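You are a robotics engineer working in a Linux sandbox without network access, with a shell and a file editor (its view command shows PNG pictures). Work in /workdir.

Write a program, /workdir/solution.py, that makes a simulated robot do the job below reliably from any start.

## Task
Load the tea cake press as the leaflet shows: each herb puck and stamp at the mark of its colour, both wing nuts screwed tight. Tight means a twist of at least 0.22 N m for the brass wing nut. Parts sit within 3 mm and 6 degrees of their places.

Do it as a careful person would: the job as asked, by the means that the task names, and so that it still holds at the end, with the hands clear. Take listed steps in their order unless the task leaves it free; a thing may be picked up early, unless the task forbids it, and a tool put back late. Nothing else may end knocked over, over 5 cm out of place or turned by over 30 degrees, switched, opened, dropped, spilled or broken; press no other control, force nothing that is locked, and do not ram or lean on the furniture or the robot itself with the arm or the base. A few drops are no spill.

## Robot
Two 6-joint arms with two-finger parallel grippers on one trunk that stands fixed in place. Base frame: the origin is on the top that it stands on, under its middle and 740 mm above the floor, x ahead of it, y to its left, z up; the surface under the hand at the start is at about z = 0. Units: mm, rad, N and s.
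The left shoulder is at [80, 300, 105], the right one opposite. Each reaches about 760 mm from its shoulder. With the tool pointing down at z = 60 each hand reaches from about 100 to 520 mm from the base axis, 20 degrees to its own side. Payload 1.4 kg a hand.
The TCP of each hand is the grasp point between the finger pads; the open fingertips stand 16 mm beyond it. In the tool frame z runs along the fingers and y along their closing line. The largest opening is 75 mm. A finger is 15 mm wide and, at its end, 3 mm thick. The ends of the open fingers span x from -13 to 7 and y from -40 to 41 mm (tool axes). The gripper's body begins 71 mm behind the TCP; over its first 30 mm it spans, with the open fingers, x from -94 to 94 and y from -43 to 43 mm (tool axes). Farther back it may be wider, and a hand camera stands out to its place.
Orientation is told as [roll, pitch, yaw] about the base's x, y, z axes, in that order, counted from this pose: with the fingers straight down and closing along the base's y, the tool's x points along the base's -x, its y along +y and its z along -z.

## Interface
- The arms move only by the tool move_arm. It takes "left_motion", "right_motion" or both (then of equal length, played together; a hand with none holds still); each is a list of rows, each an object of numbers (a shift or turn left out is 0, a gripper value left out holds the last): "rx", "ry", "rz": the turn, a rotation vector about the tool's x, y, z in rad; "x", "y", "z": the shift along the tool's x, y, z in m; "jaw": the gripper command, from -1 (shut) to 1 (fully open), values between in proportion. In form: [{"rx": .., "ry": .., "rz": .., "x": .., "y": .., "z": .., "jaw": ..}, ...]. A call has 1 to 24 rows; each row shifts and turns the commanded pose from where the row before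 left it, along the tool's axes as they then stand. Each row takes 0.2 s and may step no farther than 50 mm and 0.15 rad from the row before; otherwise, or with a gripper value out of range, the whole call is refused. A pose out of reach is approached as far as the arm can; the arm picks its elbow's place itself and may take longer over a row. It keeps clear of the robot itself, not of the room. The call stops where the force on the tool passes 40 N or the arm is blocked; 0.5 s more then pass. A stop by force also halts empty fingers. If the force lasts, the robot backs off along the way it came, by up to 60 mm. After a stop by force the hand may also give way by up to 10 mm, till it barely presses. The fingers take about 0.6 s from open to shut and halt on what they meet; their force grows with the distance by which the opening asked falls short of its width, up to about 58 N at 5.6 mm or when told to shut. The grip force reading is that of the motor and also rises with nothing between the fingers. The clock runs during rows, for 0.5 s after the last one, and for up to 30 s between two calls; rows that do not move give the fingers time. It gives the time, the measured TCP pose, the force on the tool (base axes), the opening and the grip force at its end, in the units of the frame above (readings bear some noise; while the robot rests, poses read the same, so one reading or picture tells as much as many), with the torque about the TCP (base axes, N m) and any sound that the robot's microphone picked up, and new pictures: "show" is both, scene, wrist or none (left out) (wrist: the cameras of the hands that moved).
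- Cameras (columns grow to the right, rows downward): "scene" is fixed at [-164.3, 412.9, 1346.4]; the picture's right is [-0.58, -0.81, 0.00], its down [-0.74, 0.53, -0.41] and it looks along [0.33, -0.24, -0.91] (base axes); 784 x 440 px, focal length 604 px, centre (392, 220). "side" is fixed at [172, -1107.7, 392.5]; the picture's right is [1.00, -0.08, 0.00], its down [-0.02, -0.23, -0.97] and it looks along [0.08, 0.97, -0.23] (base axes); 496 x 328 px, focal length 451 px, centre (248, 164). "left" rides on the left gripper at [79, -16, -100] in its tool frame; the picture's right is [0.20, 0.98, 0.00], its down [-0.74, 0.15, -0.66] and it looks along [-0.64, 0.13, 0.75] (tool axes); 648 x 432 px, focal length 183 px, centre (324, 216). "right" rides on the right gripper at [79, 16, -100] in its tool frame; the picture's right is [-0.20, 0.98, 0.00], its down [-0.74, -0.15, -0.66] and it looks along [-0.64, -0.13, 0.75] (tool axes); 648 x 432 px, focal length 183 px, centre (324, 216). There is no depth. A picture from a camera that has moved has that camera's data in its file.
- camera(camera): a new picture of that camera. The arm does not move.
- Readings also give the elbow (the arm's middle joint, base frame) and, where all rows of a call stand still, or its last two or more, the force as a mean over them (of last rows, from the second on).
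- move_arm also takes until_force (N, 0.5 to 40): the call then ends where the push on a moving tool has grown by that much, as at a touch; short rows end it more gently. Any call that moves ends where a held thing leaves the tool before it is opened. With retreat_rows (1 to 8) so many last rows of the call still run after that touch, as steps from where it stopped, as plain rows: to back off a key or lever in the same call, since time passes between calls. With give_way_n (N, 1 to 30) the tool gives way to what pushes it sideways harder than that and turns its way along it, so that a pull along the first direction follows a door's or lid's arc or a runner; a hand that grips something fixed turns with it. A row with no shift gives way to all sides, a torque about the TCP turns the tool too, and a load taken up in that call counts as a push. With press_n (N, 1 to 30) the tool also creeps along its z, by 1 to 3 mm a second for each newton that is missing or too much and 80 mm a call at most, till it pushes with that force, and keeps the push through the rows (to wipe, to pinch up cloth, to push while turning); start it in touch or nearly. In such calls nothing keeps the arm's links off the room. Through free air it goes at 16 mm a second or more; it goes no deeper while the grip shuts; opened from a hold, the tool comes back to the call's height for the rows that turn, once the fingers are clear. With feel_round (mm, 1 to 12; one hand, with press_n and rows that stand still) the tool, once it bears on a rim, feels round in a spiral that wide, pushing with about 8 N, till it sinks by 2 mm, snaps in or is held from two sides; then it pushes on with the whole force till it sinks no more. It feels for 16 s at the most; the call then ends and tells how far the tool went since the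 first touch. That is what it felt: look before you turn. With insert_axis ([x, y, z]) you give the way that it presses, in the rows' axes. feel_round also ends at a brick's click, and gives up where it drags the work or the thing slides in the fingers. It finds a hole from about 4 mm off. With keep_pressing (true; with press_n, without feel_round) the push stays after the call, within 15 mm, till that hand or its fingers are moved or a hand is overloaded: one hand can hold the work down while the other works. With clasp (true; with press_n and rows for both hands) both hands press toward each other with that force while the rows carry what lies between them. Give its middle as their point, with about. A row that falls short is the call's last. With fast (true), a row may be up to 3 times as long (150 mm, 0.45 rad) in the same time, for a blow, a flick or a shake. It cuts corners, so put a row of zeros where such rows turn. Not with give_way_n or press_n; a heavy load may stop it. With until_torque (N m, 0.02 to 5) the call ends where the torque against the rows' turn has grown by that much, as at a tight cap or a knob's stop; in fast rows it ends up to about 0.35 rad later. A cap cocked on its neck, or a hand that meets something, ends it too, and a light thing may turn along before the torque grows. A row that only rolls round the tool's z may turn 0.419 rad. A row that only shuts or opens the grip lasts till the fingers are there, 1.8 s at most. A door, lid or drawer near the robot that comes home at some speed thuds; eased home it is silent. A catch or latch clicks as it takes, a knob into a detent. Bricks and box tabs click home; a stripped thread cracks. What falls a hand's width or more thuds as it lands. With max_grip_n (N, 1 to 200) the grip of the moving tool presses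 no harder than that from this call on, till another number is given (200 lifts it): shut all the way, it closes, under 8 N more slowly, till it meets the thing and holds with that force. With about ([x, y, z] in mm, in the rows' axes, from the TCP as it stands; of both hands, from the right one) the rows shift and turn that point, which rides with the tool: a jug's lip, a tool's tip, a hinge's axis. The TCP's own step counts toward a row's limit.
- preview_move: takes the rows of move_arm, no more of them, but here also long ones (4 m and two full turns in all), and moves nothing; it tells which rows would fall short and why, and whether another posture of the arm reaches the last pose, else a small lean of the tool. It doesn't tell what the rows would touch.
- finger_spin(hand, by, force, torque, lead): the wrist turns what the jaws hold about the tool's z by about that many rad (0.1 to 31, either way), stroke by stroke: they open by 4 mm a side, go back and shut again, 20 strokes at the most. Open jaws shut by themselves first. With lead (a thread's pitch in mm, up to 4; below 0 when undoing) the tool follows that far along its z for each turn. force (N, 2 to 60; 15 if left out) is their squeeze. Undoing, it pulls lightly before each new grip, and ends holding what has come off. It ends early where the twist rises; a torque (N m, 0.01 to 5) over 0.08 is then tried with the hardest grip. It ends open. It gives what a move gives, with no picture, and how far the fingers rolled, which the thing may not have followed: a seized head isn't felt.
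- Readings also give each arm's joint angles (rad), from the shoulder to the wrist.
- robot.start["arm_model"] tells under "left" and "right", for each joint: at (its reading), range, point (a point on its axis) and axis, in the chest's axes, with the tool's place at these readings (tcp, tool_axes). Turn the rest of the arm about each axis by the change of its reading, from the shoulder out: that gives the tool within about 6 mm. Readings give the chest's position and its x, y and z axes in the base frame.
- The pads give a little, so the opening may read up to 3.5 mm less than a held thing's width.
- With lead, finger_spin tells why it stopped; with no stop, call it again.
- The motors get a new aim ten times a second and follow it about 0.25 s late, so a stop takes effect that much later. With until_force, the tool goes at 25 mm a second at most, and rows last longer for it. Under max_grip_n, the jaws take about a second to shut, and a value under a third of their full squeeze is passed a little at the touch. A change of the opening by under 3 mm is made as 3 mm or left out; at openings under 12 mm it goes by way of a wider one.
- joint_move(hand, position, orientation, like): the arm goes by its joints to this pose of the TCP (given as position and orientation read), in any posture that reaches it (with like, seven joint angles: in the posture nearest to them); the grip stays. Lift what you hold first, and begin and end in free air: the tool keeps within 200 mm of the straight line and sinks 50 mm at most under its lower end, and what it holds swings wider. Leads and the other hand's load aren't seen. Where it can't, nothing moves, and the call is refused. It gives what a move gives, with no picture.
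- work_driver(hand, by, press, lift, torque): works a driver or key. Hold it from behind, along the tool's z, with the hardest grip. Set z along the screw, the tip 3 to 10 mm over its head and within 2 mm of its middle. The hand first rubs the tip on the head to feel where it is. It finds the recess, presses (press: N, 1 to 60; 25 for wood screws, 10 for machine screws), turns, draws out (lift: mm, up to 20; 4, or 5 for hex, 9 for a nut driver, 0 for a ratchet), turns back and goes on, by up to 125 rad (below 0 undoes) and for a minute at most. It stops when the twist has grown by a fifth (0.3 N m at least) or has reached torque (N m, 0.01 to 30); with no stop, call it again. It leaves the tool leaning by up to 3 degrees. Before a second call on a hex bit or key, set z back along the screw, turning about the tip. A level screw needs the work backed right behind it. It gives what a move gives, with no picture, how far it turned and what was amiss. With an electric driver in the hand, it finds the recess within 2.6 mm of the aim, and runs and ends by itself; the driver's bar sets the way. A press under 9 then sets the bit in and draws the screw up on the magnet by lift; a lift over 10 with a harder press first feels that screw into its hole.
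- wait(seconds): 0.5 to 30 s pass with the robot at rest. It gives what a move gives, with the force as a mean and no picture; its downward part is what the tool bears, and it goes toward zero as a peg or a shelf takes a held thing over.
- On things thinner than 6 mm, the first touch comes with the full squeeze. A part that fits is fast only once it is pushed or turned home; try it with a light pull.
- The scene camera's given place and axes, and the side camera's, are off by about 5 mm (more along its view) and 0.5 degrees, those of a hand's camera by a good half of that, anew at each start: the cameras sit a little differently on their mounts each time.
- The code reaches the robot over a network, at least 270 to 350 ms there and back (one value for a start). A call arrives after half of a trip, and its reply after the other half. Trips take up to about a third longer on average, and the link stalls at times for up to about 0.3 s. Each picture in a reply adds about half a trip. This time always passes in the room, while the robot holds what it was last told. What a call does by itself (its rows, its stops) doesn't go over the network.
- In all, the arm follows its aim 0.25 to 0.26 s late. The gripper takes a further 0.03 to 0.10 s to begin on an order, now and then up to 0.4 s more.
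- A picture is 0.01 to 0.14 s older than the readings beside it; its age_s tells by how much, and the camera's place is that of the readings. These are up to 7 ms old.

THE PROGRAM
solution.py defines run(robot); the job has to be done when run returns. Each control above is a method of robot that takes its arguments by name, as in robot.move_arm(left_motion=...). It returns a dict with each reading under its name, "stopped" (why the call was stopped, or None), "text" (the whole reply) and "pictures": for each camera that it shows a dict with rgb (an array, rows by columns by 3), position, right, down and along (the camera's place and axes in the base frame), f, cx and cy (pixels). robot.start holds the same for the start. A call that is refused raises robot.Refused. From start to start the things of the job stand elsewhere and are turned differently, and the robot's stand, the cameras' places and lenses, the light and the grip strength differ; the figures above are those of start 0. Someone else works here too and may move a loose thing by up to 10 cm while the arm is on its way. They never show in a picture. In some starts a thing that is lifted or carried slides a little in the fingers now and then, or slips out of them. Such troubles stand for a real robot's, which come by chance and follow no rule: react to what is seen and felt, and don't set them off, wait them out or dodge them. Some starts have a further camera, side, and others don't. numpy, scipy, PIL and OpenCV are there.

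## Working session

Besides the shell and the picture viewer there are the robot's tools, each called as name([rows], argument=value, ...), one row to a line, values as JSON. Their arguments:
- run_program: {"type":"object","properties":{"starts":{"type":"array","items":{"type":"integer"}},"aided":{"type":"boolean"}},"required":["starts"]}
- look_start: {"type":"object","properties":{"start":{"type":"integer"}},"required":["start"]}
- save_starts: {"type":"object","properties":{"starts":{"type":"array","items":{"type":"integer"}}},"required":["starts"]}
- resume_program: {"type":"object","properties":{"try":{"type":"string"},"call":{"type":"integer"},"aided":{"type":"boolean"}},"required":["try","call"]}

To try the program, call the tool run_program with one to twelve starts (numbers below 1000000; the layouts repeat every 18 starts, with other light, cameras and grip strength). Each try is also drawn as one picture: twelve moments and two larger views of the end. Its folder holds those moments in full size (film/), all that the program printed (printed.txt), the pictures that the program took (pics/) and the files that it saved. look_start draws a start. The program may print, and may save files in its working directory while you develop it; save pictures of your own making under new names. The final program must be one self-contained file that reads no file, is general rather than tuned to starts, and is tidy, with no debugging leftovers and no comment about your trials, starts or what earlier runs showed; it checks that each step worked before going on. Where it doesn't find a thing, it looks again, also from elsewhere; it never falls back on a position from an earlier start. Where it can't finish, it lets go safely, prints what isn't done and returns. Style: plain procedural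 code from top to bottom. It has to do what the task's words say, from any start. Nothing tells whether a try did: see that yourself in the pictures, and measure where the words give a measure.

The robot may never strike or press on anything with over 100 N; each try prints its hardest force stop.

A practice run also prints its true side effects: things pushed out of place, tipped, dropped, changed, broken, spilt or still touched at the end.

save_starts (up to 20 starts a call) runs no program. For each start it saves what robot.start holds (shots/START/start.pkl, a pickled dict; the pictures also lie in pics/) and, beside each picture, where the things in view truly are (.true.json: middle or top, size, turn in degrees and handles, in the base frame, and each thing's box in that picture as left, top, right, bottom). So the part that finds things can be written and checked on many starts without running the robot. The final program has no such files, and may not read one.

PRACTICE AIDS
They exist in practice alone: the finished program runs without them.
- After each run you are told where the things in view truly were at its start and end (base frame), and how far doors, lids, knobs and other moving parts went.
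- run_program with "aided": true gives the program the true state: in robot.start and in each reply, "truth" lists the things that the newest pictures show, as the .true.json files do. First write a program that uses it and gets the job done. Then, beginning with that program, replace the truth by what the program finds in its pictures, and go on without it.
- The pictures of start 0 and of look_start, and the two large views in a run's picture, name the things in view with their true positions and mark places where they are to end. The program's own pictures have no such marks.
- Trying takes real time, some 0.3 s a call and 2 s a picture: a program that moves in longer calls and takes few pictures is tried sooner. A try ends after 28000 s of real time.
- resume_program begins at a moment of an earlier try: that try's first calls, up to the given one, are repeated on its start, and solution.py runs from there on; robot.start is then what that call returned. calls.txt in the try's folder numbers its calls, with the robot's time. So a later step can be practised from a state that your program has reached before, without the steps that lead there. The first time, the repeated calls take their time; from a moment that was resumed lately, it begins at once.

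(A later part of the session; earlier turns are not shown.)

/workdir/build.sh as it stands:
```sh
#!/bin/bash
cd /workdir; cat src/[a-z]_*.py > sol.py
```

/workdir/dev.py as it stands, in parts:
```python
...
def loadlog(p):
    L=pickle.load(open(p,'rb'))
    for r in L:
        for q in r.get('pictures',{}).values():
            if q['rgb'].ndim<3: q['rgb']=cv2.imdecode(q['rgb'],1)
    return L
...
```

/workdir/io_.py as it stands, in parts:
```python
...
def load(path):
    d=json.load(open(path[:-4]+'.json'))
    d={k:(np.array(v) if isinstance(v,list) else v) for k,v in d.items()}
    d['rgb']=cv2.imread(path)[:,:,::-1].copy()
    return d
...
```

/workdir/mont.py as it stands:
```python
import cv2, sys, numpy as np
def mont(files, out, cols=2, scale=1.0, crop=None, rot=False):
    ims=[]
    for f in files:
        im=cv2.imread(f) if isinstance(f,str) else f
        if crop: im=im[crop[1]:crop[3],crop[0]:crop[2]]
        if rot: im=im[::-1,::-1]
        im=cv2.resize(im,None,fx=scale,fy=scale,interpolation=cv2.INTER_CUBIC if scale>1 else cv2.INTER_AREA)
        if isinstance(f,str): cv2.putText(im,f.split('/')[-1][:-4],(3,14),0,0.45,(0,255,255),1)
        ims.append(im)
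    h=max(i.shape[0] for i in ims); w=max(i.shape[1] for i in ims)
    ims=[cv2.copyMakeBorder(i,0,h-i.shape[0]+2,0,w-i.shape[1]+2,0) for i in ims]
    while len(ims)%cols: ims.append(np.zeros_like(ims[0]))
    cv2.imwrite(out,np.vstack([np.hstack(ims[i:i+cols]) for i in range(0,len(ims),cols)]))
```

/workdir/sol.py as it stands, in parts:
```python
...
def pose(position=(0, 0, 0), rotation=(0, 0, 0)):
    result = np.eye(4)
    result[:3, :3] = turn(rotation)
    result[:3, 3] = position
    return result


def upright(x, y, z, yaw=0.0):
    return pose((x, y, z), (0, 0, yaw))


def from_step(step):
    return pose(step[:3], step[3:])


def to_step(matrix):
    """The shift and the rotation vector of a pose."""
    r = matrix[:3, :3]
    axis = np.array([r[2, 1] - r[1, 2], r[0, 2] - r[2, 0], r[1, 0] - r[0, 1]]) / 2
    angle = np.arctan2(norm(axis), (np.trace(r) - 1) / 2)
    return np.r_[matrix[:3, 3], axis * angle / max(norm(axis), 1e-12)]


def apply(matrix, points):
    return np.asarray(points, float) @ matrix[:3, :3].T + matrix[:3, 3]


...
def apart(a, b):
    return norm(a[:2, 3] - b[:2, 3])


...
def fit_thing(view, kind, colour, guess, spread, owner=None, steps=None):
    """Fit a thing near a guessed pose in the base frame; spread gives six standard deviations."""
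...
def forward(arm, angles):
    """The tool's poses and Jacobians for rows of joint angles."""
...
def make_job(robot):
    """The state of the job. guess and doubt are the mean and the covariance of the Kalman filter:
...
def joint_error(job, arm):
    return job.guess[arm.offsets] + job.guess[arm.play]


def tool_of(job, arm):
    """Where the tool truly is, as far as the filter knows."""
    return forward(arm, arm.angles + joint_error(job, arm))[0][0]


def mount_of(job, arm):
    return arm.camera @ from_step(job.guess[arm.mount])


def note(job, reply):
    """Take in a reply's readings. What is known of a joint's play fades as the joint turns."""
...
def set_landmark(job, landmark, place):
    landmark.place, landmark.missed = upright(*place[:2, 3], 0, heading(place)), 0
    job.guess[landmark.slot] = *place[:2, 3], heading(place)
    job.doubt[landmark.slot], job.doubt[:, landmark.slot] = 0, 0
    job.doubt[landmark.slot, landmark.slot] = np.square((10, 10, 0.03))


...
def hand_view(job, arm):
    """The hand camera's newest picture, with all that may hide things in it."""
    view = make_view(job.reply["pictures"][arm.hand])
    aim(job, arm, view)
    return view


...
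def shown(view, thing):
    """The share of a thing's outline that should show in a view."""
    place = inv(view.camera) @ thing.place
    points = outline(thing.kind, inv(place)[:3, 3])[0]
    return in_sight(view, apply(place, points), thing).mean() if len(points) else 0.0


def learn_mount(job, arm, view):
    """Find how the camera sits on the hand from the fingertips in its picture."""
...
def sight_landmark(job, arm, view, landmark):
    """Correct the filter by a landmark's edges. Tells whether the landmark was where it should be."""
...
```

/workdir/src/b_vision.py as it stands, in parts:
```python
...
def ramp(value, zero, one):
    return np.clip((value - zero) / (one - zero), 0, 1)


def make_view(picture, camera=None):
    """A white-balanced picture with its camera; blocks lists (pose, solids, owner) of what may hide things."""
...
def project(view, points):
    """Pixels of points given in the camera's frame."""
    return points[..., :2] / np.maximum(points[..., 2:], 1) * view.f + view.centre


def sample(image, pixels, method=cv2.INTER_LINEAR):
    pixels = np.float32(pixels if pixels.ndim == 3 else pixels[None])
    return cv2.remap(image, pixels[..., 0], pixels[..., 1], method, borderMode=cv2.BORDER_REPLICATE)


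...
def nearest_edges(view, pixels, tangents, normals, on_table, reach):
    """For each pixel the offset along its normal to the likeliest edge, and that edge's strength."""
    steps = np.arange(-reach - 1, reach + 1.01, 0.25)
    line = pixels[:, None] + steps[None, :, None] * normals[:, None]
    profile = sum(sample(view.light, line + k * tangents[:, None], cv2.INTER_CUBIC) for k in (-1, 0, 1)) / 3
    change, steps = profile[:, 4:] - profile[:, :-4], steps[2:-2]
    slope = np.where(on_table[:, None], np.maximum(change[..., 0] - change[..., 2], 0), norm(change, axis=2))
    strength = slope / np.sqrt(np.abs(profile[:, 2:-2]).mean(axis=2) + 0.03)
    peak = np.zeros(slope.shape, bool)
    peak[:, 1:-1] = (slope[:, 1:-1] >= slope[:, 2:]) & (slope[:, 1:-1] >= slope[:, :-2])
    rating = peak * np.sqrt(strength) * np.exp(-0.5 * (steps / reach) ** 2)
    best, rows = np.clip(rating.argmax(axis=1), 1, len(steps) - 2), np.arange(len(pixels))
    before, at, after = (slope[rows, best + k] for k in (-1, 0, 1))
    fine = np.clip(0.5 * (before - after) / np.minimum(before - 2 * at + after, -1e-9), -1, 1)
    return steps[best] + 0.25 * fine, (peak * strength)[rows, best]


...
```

View /workdir/v/m.png

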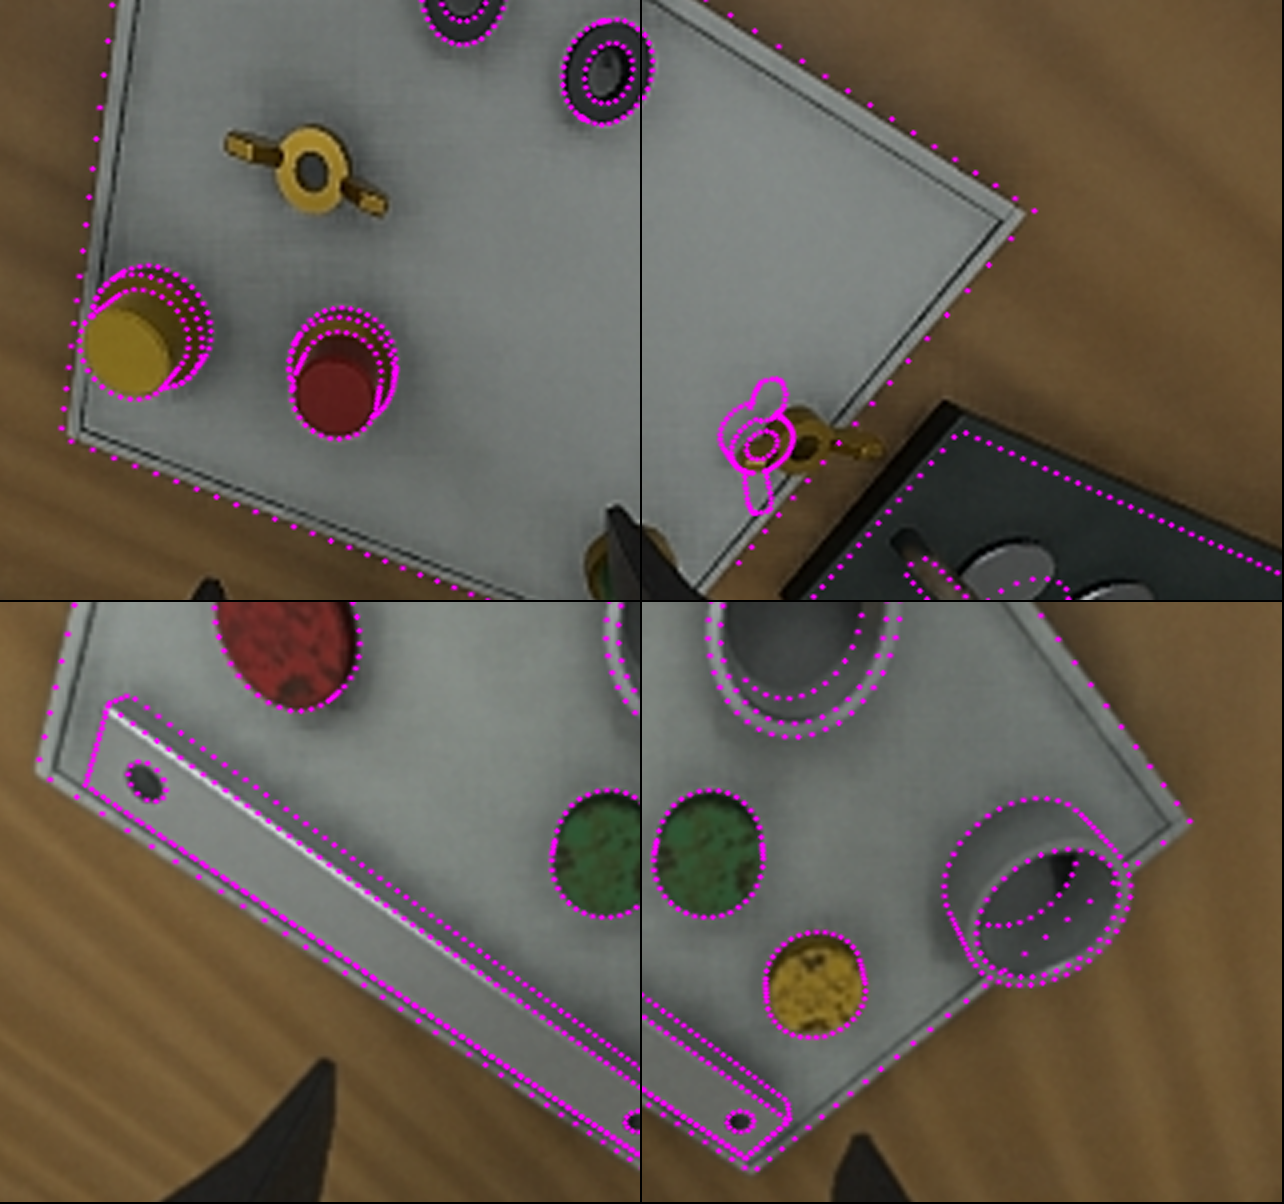

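```bash
cd /workdir; python - <<'EOF'
s=open('/workdir/src/b_vision.py').read()
old=s[s.index('    steps = np.arange(-reach - 1'):s.index('    best, rows = np.clip')]
new='''    steps = np.arange(-reach - 2.5, reach + 2.51, 0.25)
    line = pixels[:, None] + steps[None, :, None] * normals[:, None]
    profile = sum(sample(view.light, line + k * tangents[:, None], cv2.INTER_CUBIC) for k in (-1, 0, 1)) / 3
    warmth = (profile[..., 0] - profile[..., 2]) / (np.abs(profile[..., 0] + profile[..., 2]) + 0.02)
    onto_wood = np.where(on_table[:, None], ramp(warmth[:, 16:] - warmth[:, :-16], 0, 0.45) ** 2 + 0.01, 1)
    slope, steps = norm(profile[:, 10:-6] - profile[:, 6:-10], axis=2), steps[8:-8]
    strength = slope / np.sqrt(np.abs(profile[:, 8:-8]).mean(axis=2) + 0.03)
    peak = np.zeros(slope.shape, bool)
    peak[:, 1:-1] = (slope[:, 1:-1] >= slope[:, 2:]) & (slope[:, 1:-1] >= slope[:, :-2])
    rating = peak * onto_wood * np.sqrt(strength) * np.exp(-0.5 * (steps / reach) ** 2)
'''
s=s.replace(old,new)
open('/workdir/src/b_vision.py','w').write(s)
EOF
./build.sh; python t_log.py runs/004_start14/log.pkl 30 | grep "^landmark [bd]" | cut -c1-120
python - <<'EOF'
import sys; sys.path.insert(0,'/workdir')
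from dev import *
import mont,sol
ims=[]
for f in ('002_start0','004_start7','004_start11','004_start14'):
    L=loadlog(f'/workdir/runs/{f}/log.pkl')
    for r in L:
        if 'right' not in r['pictures']: continue
        v=sol.make_view(r['pictures']['right'])
        for t in r.get('truth',[]):
            if t['name'].endswith('nut'):
                p=sol.apply(np.linalg.inv(v.camera),t['centre'])
                u=sol.project(v,p)
                if np.linalg.norm(p)<205 and 45<u[0]<600 and 45<u[1]<380:
                    u=u.astype(int); ims.append(r['pictures']['right']['rgb'][u[1]-45:u[1]+45,u[0]-45:u[0]+45,::-1])
print(len(ims)); mont.mont(ims[:15],'/workdir/v/m.png',5,3.4)
EOF
```

```text
landmark board 0.95 0.79 7.21 [-15.3 13.3 0.4 | 3.4 -1.3 -1.8]
landmark board 0.98 0.62 2.30 [-0.6 0.2 -0.6 | 0.4 0.1 -0.0]
landmark board 0.95 0.69 2.41 [1.0 -3.3 0.4 | -0.0 -0.1 0.1]
landmark board 0.98 0.62 2.38 [-1.2 -0.1 -0.2 | -0.0 0.2 -0.2]
landmark board 0.99 0.47 1.61 [1.2 0.5 -0.1 | 0.0 -0.0 0.0]
landmark board 0.98 0.57 1.41 [-0.4 1.0 0.1 | 0.1 0.1 0.2]
landmark board 0.99 0.53 2.33 [-0.6 -0.8 -0.2 | -0.1 -0.1 -0.2]
landmark board 0.98 0.47 1.71 [0.7 -0.5 0.3 | -0.0 -0.1 0.1]
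landmark board 0.95 0.83 3.17 [9.6 -10.7 2.5 | -1.9 -3.2 1.1]
landmark board 0.97 0.75 8.05 [0.4 1.3 -1.1 | -0.0 -0.1 0.3]
landmark board 0.99 0.68 5.02 [-2.0 -0.2 -0.1 | -0.0 0.0 0.1]
landmark board 0.92 0.51 1.99 [0.6 -1.9 -0.2 | 0.0 0.1 -0.2]
landmark board 0.99 0.49 0.78 [-0.0 -0.4 0.5 | 0.1 0.0 -0.1]
landmark bed 0.91 0.30 5.72 [-12.7 7.5 -1.1 | -0.1 0.2 0.2]
landmark board 0.98 0.59 8.01 [0.5 0.8 -1.0 | 0.3 -0.2 0.2]
landmark board 0.99 0.44 3.60 [-1.2 -0.4 -0.4 | -0.0 0.1 -0.0]
landmark board 0.97 0.47 2.24 [1.2 0.7 0.3 | 0.0 -0.1 0.1]
landmark bed 0.81 0.41 13.43 [0.6 1.1 -1.9 | 0.3 0.3 0.3]
landmark board 0.91 0.83 3.97 [-0.3 1.5 0.1 | 0.1 0.1 -0.1]
landmark bed 0.18 0.89 16.23 [-5.7 -4.5 -2.2 | -0.1 0.2 0.0]
landmark board 0.27 0.65 4.64 [-6.7 4.3 1.4 | -0.1 0.2 -1.3]
landmark bed 0.16 0.98 15.78 [-4.2 -5.2 1.2 | -0.7 0.8 1.7]
landmark board 0.50 0.21 2.21 [-2.5 -0.3 1.9 | 0.0 0.3 0.3]
landmark bed 0.16 0.84 1.51 [-2.9 -4.7 0.2 | -0.2 0.3 -0.1]
landmark board 0.51 0.61 6.67 [-0.4 8.4 2.5 | 0.4 0.6 -0.3]
20
```

View /workdir/v/m.png

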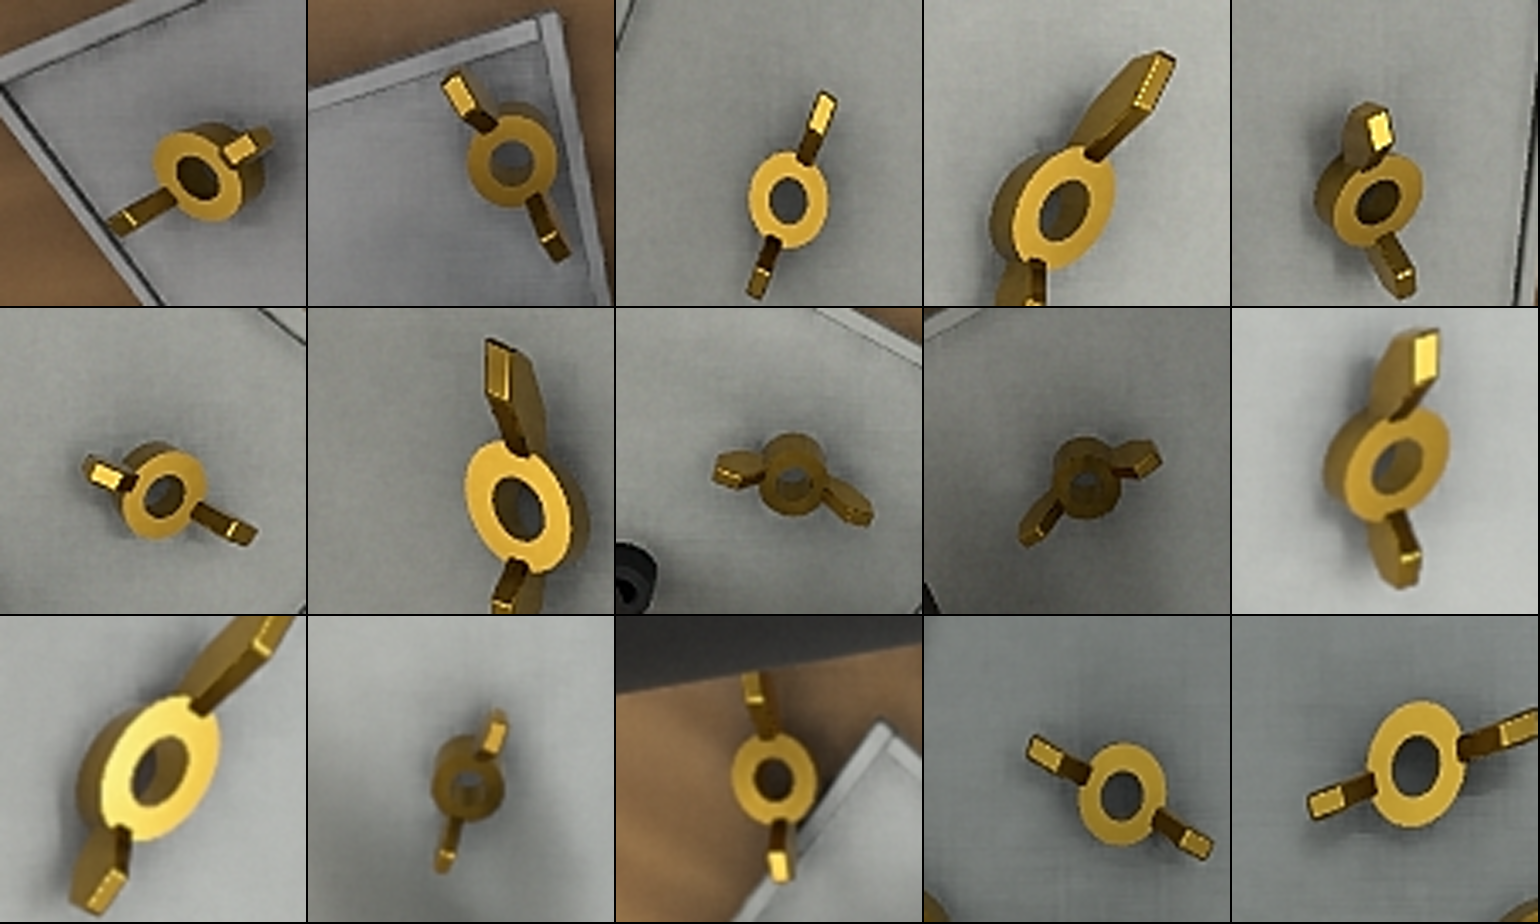

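```bash
cd /workdir; cat > t_log2.py <<'EOF'
import sys,time,sol
from sol import *
from dev import *
TR={'002_start0':[(353,119,-90),(302,434,-81),(300,-171,-86)],'004_start7':[(311,202,18),(309,467,-81),(318,-66,-98)],'004_start11':[(171,103,179),(251,371,-101),(237,-133,-98)],'004_start14':[(235,133,95),(270,452,-76),(248,-153,-88)]}
for name,T in TR.items():
    L=loadlog(f'runs/{name}/log.pkl'); job=make_job(SimpleNamespace(start=L[0]))
    for l,t in zip(job.landmarks,T):
        set_landmark(job,l,upright(t[0],t[1],0,np.radians(t[2]))); job.doubt[l.slot,l.slot]=np.square([1,1,.007])
    log=[]; sol.trace=lambda *w: log.append(w)
    for i,r in enumerate(L):
        note(job,r)
        for arm in job.arms:
            if arm.hand in r['pictures']:
                v=hand_view(job,arm)
                if i<1: learn_mount(job,arm,v)
                if i==0: continue
                for l in sorted(job.landmarks,key=lambda l:apart(l.place,tool_of(job,arm))):
                    if apart(l.place,tool_of(job,arm))<300 and shown(v,l)>.2: sight_landmark(job,arm,v,l)
    print(name,' '.join('%s%.2f/%.0f'%(w[1][:2],w[2],w[4]) for w in log if w[0]=='landmark'))
    print(np.degrees(job.guess[0:6]),np.degrees(job.guess[18:24]),job.guess[12:15],job.guess[30:33])
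    print([np.round(job.guess[l.slot]*[1,1,57.3]-t,1).tolist() for l,t in zip(job.landmarks,T)])
EOF
python t_log2.py
```

```text
002_start0 be0.92/14 bo0.95/4 be0.85/5 bo0.85/7 be0.84/16 bo0.58/0 bo0.78/13 be0.82/41 bo0.94/11 bo0.85/5 be0.33/8 bo0.92/5 bo0.89/22 be0.86/15 bo0.86/22 be0.85/9 bo0.75/15 be0.63/2 bo0.99/12
[ 0.2  -0.71  0.62 -1.4  -0.19  0.75] [-1.59  2.55 -2.    2.8  -1.08 -0.54] [-0.4  -2.05  1.8 ] [ 0.23 -2.43 -2.62]
[[0.1, -1.9, -0.7], [2.2, -1.1, -0.1], [0.2, -0.1, -0.5]]
004_start7 bo0.97/17 bo0.97/7 bo0.79/5 bo0.90/3 be0.87/24 bo0.97/26 bo0.98/7 bo0.90/4 be0.92/18 bo0.93/3 bo0.90/28 bo0.95/3 bo0.95/5 bo0.96/3 bo0.91/1 bo0.99/1 be0.57/8 bo0.93/3 bo0.91/4 be0.73/13 bo0.88/6 be0.88/25 bo0.94/3 be0.21/7 bo0.79/8 bo0.53/7 be0.18/5 bo0.65/3 be0.16/1 bo0.38/2
[ 0.88  2.03 -1.71  2.01  0.55  5.17] [-0.65  0.71 -0.39  1.24 -0.86 -1.28] [-0.07  5.2  -1.37] [-1.55 -1.14 -7.4 ]
[[-2.2, -2.7, -0.2], [-1.9, 0.1, 0.0], [-2.4, -0.1, 0.2]]
004_start11 bo0.99/1 bo0.99/7 bo0.98/2 bo0.92/8 be0.93/9 bo0.97/7 bo0.98/9 bo0.98/6 be0.72/18 bo0.90/5 bo0.64/6 bo0.93/1 be0.82/12 bo0.91/8 be0.82/7 bo0.91/3 be0.78/9 bo0.80/2 bo0.97/4 be0.84/3 bo0.80/16 bo0.59/16 bo0.93/5 be0.83/7 bo0.87/7 be0.94/42 bo0.75/1 bo0.70/1 be0.92/7 bo0.50/18 bo0.75/12 be0.95/15 bo0.71/7
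[ 0.92  0.23  0.14 -0.07  1.21 -0.66] [ 0.    0.22  0.33 -0.33  0.37  0.87] [ 2.7  -0.72  3.06] [ 0.99 -0.9   1.58]
[[-0.4, 0.9, -0.5], [-0.2, -1.7, 0.0], [-1.2, 2.2, 0.1]]
004_start14 bo0.94/9 bo0.91/5 bo0.88/7 bo0.91/14 bo0.97/7 bo0.89/4 bo0.96/1 bo0.90/2 bo0.85/2 bo0.97/11 bo0.94/21 bo0.89/4 bo0.72/10 bo0.97/9 be0.89/6 bo0.91/37 bo0.99/9 bo0.93/11 be0.82/16 bo0.88/29 be0.15/7 bo0.29/2 be0.16/6 bo0.24/5 be0.10/4 bo0.29/0
[-2.15 -0.46  0.24 -2.41 -2.29  1.51] [-1.12  0.28  0.25  1.97  1.65  1.05] [ 3.77 -1.55  5.5 ] [ 0.01  4.78 -3.95]
[[-0.8, -1.5, -1.2], [3.9, -0.1, 1.2], [-6.7, 0.1, -1.6]]
```

```bash
cd /workdir; cat > t_log3.py <<'EOF'
import sys,time,sol
from sol import *
from dev import *
TR={'002_start0':[(353,119,-90),(302,434,-81),(300,-171,-86)],'004_start7':[(311,202,18),(309,467,-81),(318,-66,-98)],'004_start11':[(171,103,179),(251,371,-101),(237,-133,-98)],'004_start14':[(235,133,95),(270,452,-76),(248,-153,-88)]}
sol.PLAY_SPREAD=np.radians([1,.7,.7,1,1,1])
for name in sys.argv[1:]:
    T=TR[name]
    L=loadlog(f'runs/{name}/log.pkl'); job=make_job(SimpleNamespace(start=L[0]))
    for l,t in zip(job.landmarks,T):
        set_landmark(job,l,upright(t[0],t[1],0,np.radians(t[2]))); job.doubt[l.slot,l.slot]=np.square([.3,.3,.003])
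    print(name)
    for i,r in enumerate(L):
        prev=[a.angles for a in job.arms]; note(job,r)
        for arm,q0 in zip(job.arms,prev):
            if arm.hand in r['pictures']:
                log=[]; sol.trace=lambda *w: log.append(w)
                v=hand_view(job,arm)
                if i<1: learn_mount(job,arm,v)
                if i==0: continue
                for l in sorted(job.landmarks,key=lambda l:apart(l.place,tool_of(job,arm))):
                    if apart(l.place,tool_of(job,arm))<300 and shown(v,l)>.3: sight_landmark(job,arm,v,l);break
                if log and log[0][2]>.6: print(i,arm.hand[0],log[0][1][:2],'%.2f'%log[0][2],'q',np.degrees(arm.angles).round().astype(int),''.join('+-'[int(d<0)] for d in arm.angles-q0),'err',np.degrees(joint_error(job,arm)).round(1))
EOF
python t_log3.py 004_start14 004_start7
```

```text
004_start14
2 l bo 0.94 q [-37   6  87  85  90   1] --++++ err [-2.4 -0.6  0.4 -2.2 -2.4  0.1]
3 l bo 0.91 q [-37   7  98  75  90   1] +++--+ err [-2.5 -1.   0.7 -2.4 -2.4  0. ]
4 l bo 0.88 q [-63  10 102  68  90   5] -++--+ err [-2.7 -0.4  0.  -2.5 -2.4 -0. ]
5 l bo 0.91 q [-20   5 108  67  90  15] +-+--+ err [-2.2 -1.1  0.9 -2.  -2.5  0.2]
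6 l bo 0.98 q [-42  -5 117  67  90   4] --+++- err [-3.  -0.9  0.4 -2.2 -2.3 -0.2]
7 l bo 0.89 q [-49  19  91  70  90  -6] -+-++- err [-2.2 -0.8  0.7 -2.6 -2.3  0.5]
8 l bo 0.96 q [-23 -11 123  68  90  21] +-+--+ err [-2.7 -1.5  1.  -2.2 -2.3 -0.2]
9 l bo 0.90 q [-44   9 103  68  90  20] -+--+- err [-2.8 -0.9  0.6 -2.4 -2.4 -0. ]
10 l bo 0.86 q [-33  22  87  71  90  15] ++-+-- err [-2.3 -1.3  1.4 -2.6 -2.6  0.2]
13 r bo 0.97 q [36  1 92 85 90 -2] +-+++- err [-1.5  1.9 -1.   2.2  1.6 -1.2]
14 r bo 0.94 q [ 36   1 105  74  90  -2] +++-++ err [-1.6  2.2 -1.7  2.6  1.9 -1. ]
15 r bo 0.96 q [ 28   3 110  67  90 -16] -++-+- err [-1.   2.4 -2.   2.5  1.8 -0.2]
16 r bo 0.92 q [  8   3 110  67  90   8] --+--+ err [ 0.1  2.4 -2.1  2.2  1.7  0.5]
17 r bo 0.97 q [ 47  26  82  72  90 -19] ++-+-- err [-0.9  1.5 -1.7  3.   1.9 -0.4]
18 r bo 0.96 q [ 54 -10 122  68  90 -11] +-+-++ err [-2.4  1.6 -0.8  2.3  2.3 -1.6]
19 r bo 0.99 q [ 47 -17 128  70  90 -22] --+++- err [-2.4  1.9 -0.8  1.7  2.2 -1.7]
20 r bo 0.94 q [ 61  18  92  70  90 -27] ++-+-- err [-1.6  0.7 -0.2  2.3  2.2 -0.6]
21 r bo 0.89 q [ 21  -9 121  68  90   9] --+-++ err [-1.   2.6 -1.5  1.5  2.1 -0.3]
23 l be 0.95 q [44  3 92 85 90  0] +--+-+ err [ 0.3 -1.9  1.2 -1.6 -2.4  2.7]
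24 l be 0.94 q [34 -2 98 85 90 65] --+-++ err [-0.  -2.3  1.3 -1.6 -2.6  2. ]
25 l be 0.96 q [ 53  -2  98  85  90 -64] +++-+- err [ 0.9 -2.3  1.3 -2.  -2.4  3.3]
004_start7
2 l bo 0.98 q [-33  12  80  84  90   1] ++-+-+ err [ 0.9  2.5 -1.8  2.1  0.3  5.2]
3 l bo 0.97 q [-33  14  91  76  90   1] +++--+ err [ 0.9  2.9 -2.6  2.5  0.2  5.3]
4 l bo 0.98 q [-56  15  95  69  90  20] -++-++ err [ 1.9  2.6 -1.9  2.7  0.1  6. ]
5 l bo 0.90 q [-16   9 103  68  90  26] +-+--+ err [ 0.4  2.5 -2.1  2.1  0.5  4.6]
6 l bo 0.99 q [-39   5 108  67  90   1] --+-+- err [ 1.5  2.8 -1.9  2.   0.3  5.9]
7 l bo 0.98 q [-47  23  86  71  90  17] -+-+++ err [ 1.4  2.5 -2.2  2.6  0.1  5.6]
8 l bo 0.93 q [-19  -2 114  68  90  -9] +-+--- err [ 0.2  2.6 -1.8  1.7  0.2  4.6]
9 l bo 0.94 q [-32  19  91  69  90  -7] -+-+++ err [ 0.9  2.5 -2.4  2.4  0.1  5.3]
10 l bo 0.91 q [-31  31  73  76  90  18] ++-+++ err [ 0.8  2.1 -2.5  2.5  0.4  4.9]
13 r bo 0.96 q [37 21 67 85 90 -1] ++-++- err [-0.9  0.8 -0.4  1.1 -1.2 -1.2]
14 r bo 0.95 q [37 25 76 80 90 -1] +++--- err [-0.9  1.1 -1.   1.2 -1.1 -1.2]
15 r bo 0.96 q [ 36  31  73  76  90 -21] -+---- err [-0.7  1.  -1.1  1.3 -1.1 -1.1]
16 r bo 0.91 q [21 24 84 72 90 -8] --+--+ err [-0.9  0.9 -0.8  1.1 -1.1 -1. ]
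17 r bo 0.99 q [ 46  47  47  84  90 -24] ++-++- err [-0.9  1.  -0.9  1.3 -1.1 -1.2]
18 r bo 0.94 q [ 21  -1 114  67  90   4] --+--+ err [-1.1  0.9 -0.5  0.8 -1.2 -1.4]
19 r bo 0.92 q [42 34 68 78 90 12] ++-+-+ err [-1.   1.  -1.   1.2 -0.9 -1.4]
20 r bo 0.88 q [52 31 73 75 90 23] +-+-++ err [-1.   0.9 -0.7  1.3 -0.7 -1.4]
21 r bo 0.93 q [ 41   9 104  68  90 -27] --+-+- err [-1.1  1.  -0.7  1.  -1.2 -1.4]
23 l be 0.94 q [22  9 86 85 90  0] +-+--+ err [-1.   1.9 -2.3  2.5  1.   3.7]
24 l be 0.97 q [13  4 91 85 90 65] --++++ err [-0.8  2.3 -2.5  2.8  1.   3.6]
25 l be 0.96 q [ 30   3  93  84  90 -65] +-+--- err [-1.7  2.2 -2.3  3.   0.6  3.2]
```

```bash
cd /workdir; cat > t_model.py <<'EOF'
import sys,time,sol,os
from sol import *
from dev import *
from scipy.optimize import least_squares
TR={'002_start0':[(353,119,-90),(302,434,-81),(300,-171,-86)],'004_start7':[(311,202,18),(309,467,-81),(318,-66,-98)],'004_start11':[(171,103,179),(251,371,-101),(237,-133,-98)],'004_start14':[(235,133,95),(270,452,-76),(248,-153,-88)]}
def collect(name):
    sol.PLAY_SPREAD=np.radians([1,.7,.7,1,1,1]); T=TR[name]; M=[]
    L=loadlog(f'runs/{name}/log.pkl'); job=make_job(SimpleNamespace(start=L[0]))
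    for l,t in zip(job.landmarks,T):
        set_landmark(job,l,upright(t[0],t[1],0,np.radians(t[2]))); job.doubt[l.slot,l.slot]=np.square([.3,.3,.003])
    dirs=[np.zeros(6),np.zeros(6)]
    for i,r in enumerate(L):
        prev=[a.angles for a in job.arms]; note(job,r)
        for k,(arm,q0) in enumerate(zip(job.arms,prev)):
            d=arm.angles-q0; dirs[k]=np.where(np.abs(d)>.004,np.sign(d),dirs[k])
            if arm.hand in r['pictures']:
                v=hand_view(job,arm)
                if i<1: learn_mount(job,arm,v)
                if i==0: continue
                for l in sorted(job.landmarks,key=lambda l:apart(l.place,tool_of(job,arm))):
                    if apart(l.place,tool_of(job,arm))<260 and shown(v,l)>.4:
                        if sight_landmark(job,arm,v,l):
                            f=fit_thing(v,l.kind,None,l.place,[3,3,3,.02,.02,.02],l)
                            if f.support>.8: M.append((k,int((l.slot[0]-36)/3),arm.angles.copy(),dirs[k].copy(),f.pose,f.information*.3))
    return job.arms,[mount_of(job,a) for a in job.arms],M
if not os.path.exists('v/meas.pkl'): pickle.dump({n:collect(n) for n in TR},open('v/meas.pkl','wb'))
D=pickle.load(open('v/meas.pkl','rb'))
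GR=dict(off=(6,.04),base=(3,8),btilt=(2,.01),scale=(6,.02),back=(6,.004),tool=(3,3),sag=(3,.02),link=(2,3),mrot=(3,.005))
def run(groups,verbose=False):
    tot=0;n=0;out=[]
    for name,(arms,mounts,M) in D.items():
        idx={};c=0
        for g in groups: idx[g]=slice(c,c+GR[g][0]); c+=GR[g][0]
        sig=np.concatenate([np.full(*GR[g]) for g in groups]); sig=np.r_[sig,sig,np.tile([.4,.4,.006],3)]
        def res(x):
            R=[]
            for k,l,q,d,P,I in M:
                p=x[k*c:(k+1)*c]; G=lambda g:p[idx[g]] if g in idx else np.zeros(GR[g][0])
                arm=arms[k]; T0,J=forward(arm,q)
                qq=q+G('off')+G('scale')*(q-[0,.2,1.6,1.3,1.57,0])+G('back')*d
                qq[1:4]+=G('sag')*J[0,2,1:4]/300
                T=forward(arm,qq)[0][0]; 
                u=np.array([np.cos(q[0]),-np.sin(q[0]),0]);T[:3,3]+=G('link')[0]*u+G('link')[1]*np.cross([0,0,1],u)
                T=arm.foot@from_step(np.r_[G('base'),G('btilt'),0])@inv(arm.foot)@T@pose(G('tool'))@mounts[k]@pose(rotation=G('mrot'))
                t=np.array(TR[name][l])*[1,1,np.pi/180]+x[2*c+3*l:2*c+3*l+3]
                e=to_step(inv(P)@inv(T)@upright(t[0],t[1],0,t[2]))
                C=inv(I)+np.diag(np.square([.4,.4,.4,.002,.002,.002]))
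                R.append(np.linalg.solve(np.linalg.cholesky(C),e))
            return np.r_[np.concatenate(R),x/sig]
        s=least_squares(res,np.zeros(len(sig)),x_scale=sig,max_nfev=6)
        out.append('%.0f/%d'%(2*s.cost,6*len(M)))
        if verbose:
            for k in (0,1): print(name,k,{g:np.round(s.x[k*c:(k+1)*c][idx[g]]*(57.3 if GR[g][1]<1 else 1),2).tolist() for g in groups})
    print(groups,out)
if __name__=='__main__':
    for g in (['off'],['off','base'],['off','base','btilt'],['off','base','back'],['off','base','scale'],['off','base','sag'],['off','base','link'],['off','base','tool'],['off','base','mrot'],['off','scale']): run(g)
    run(['off','base','btilt','back','sag','link','tool'],True)
EOF
python t_model.py
```

```text
['off'] ['526/72', '1788/150', '551/156', '1579/132']
['off', 'base'] ['178/72', '520/150', '408/156', '171/132']
['off', 'base', 'btilt'] ['130/72', '240/150', '262/156', '142/132']
['off', 'base', 'back'] ['132/72', '319/150', '317/156', '146/132']
['off', 'base', 'scale'] ['131/72', '362/150', '347/156', '137/132']
['off', 'base', 'sag'] ['140/72', '406/150', '371/156', '157/132']
['off', 'base', 'link'] ['139/72', '396/150', '381/156', '153/132']
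['off', 'base', 'tool'] ['173/72', '500/150', '393/156', '166/132']
['off', 'base', 'mrot'] ['164/72', '443/150', '391/156', '164/132']
['off', 'scale'] ['234/72', '804/150', '458/156', '480/132']
002_start0 0 {'off': [0.1, 0.38, 0.06, -1.46, -0.53, 1.01], 'base': [-8.0, 5.23, -1.41], 'btilt': [0.07, -0.15], 'back': [-0.03, -0.02, -0.18, -0.04, 0.14, -0.05], 'sag': [1.18, -0.46, -0.23], 'link': [6.04, -1.59], 'tool': [1.94, -0.95, 0.42]}
002_start0 1 {'off': [-0.23, -0.14, 0.39, 2.58, -0.54, 0.78], 'base': [9.66, 0.15, -1.27], 'btilt': [-0.12, 0.05], 'back': [-0.0, -0.07, -0.16, -0.02, 0.12, 0.01], 'sag': [-0.08, -0.31, -0.12], 'link': [2.26, 1.16], 'tool': [-1.36, -0.61, 0.22]}
004_start7 0 {'off': [0.47, 1.03, -0.42, 2.46, 0.99, 5.02], 'base': [15.41, 1.28, 0.5], 'btilt': [-0.72, -0.69], 'back': [-0.08, 0.0, -0.03, -0.06, 0.08, -0.1], 'sag': [0.19, -0.93, -1.92], 'link': [-3.25, -0.03], 'tool': [-1.14, 0.26, 0.42]}
004_start7 1 {'off': [0.06, 0.26, -1.75, 2.03, -1.17, -0.67], 'base': [4.61, -5.27, -4.5], 'btilt': [-0.02, -0.07], 'back': [0.01, -0.0, 0.0, -0.05, -0.08, -0.03], 'sag': [-0.02, -1.46, -1.35], 'link': [-0.33, 2.34], 'tool': [-1.18, -0.67, -0.43]}
004_start11 0 {'off': [0.26, -0.21, 0.99, 0.02, 1.08, -1.06], 'base': [1.81, -0.75, 0.73], 'btilt': [-0.34, -0.7], 'back': [-0.15, -0.03, -0.03, 0.04, 0.04, -0.08], 'sag': [-0.59, 0.42, -1.36], 'link': [1.7, -0.88], 'tool': [-0.88, 0.14, 0.74]}
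004_start11 1 {'off': [0.69, -0.54, 0.74, -0.01, -0.06, 1.62], 'base': [6.69, -4.81, -0.53], 'btilt': [-0.2, -0.56], 'back': [0.0, -0.07, -0.0, -0.02, -0.15, -0.03], 'sag': [-0.54, -0.11, -0.1], 'link': [-1.21, 0.79], 'tool': [-1.02, -0.57, 0.12]}
004_start14 0 {'off': [-0.18, 0.31, -0.48, -2.71, -2.15, 1.95], 'base': [-11.36, 4.73, 2.63], 'btilt': [-0.29, -0.06], 'back': [-0.01, -0.11, -0.03, 0.03, 0.1, -0.06], 'sag': [-0.07, -0.22, -1.15], 'link': [-1.33, -0.05], 'tool': [-0.15, 0.36, -0.05]}
004_start14 1 {'off': [0.36, -0.9, -1.03, 4.22, 1.92, 1.55], 'base': [11.06, -2.89, -7.46], 'btilt': [0.21, -0.1], 'back': [-0.04, -0.05, 0.04, -0.06, -0.05, -0.05], 'sag': [-0.72, -0.29, 0.1], 'link': [1.49, 2.64], 'tool': [-1.6, 0.93, 1.21]}
['off', 'base', 'btilt', 'back', 'sag', 'link', 'tool'] ['87/72', '138/150', '186/156', '102/132']
```

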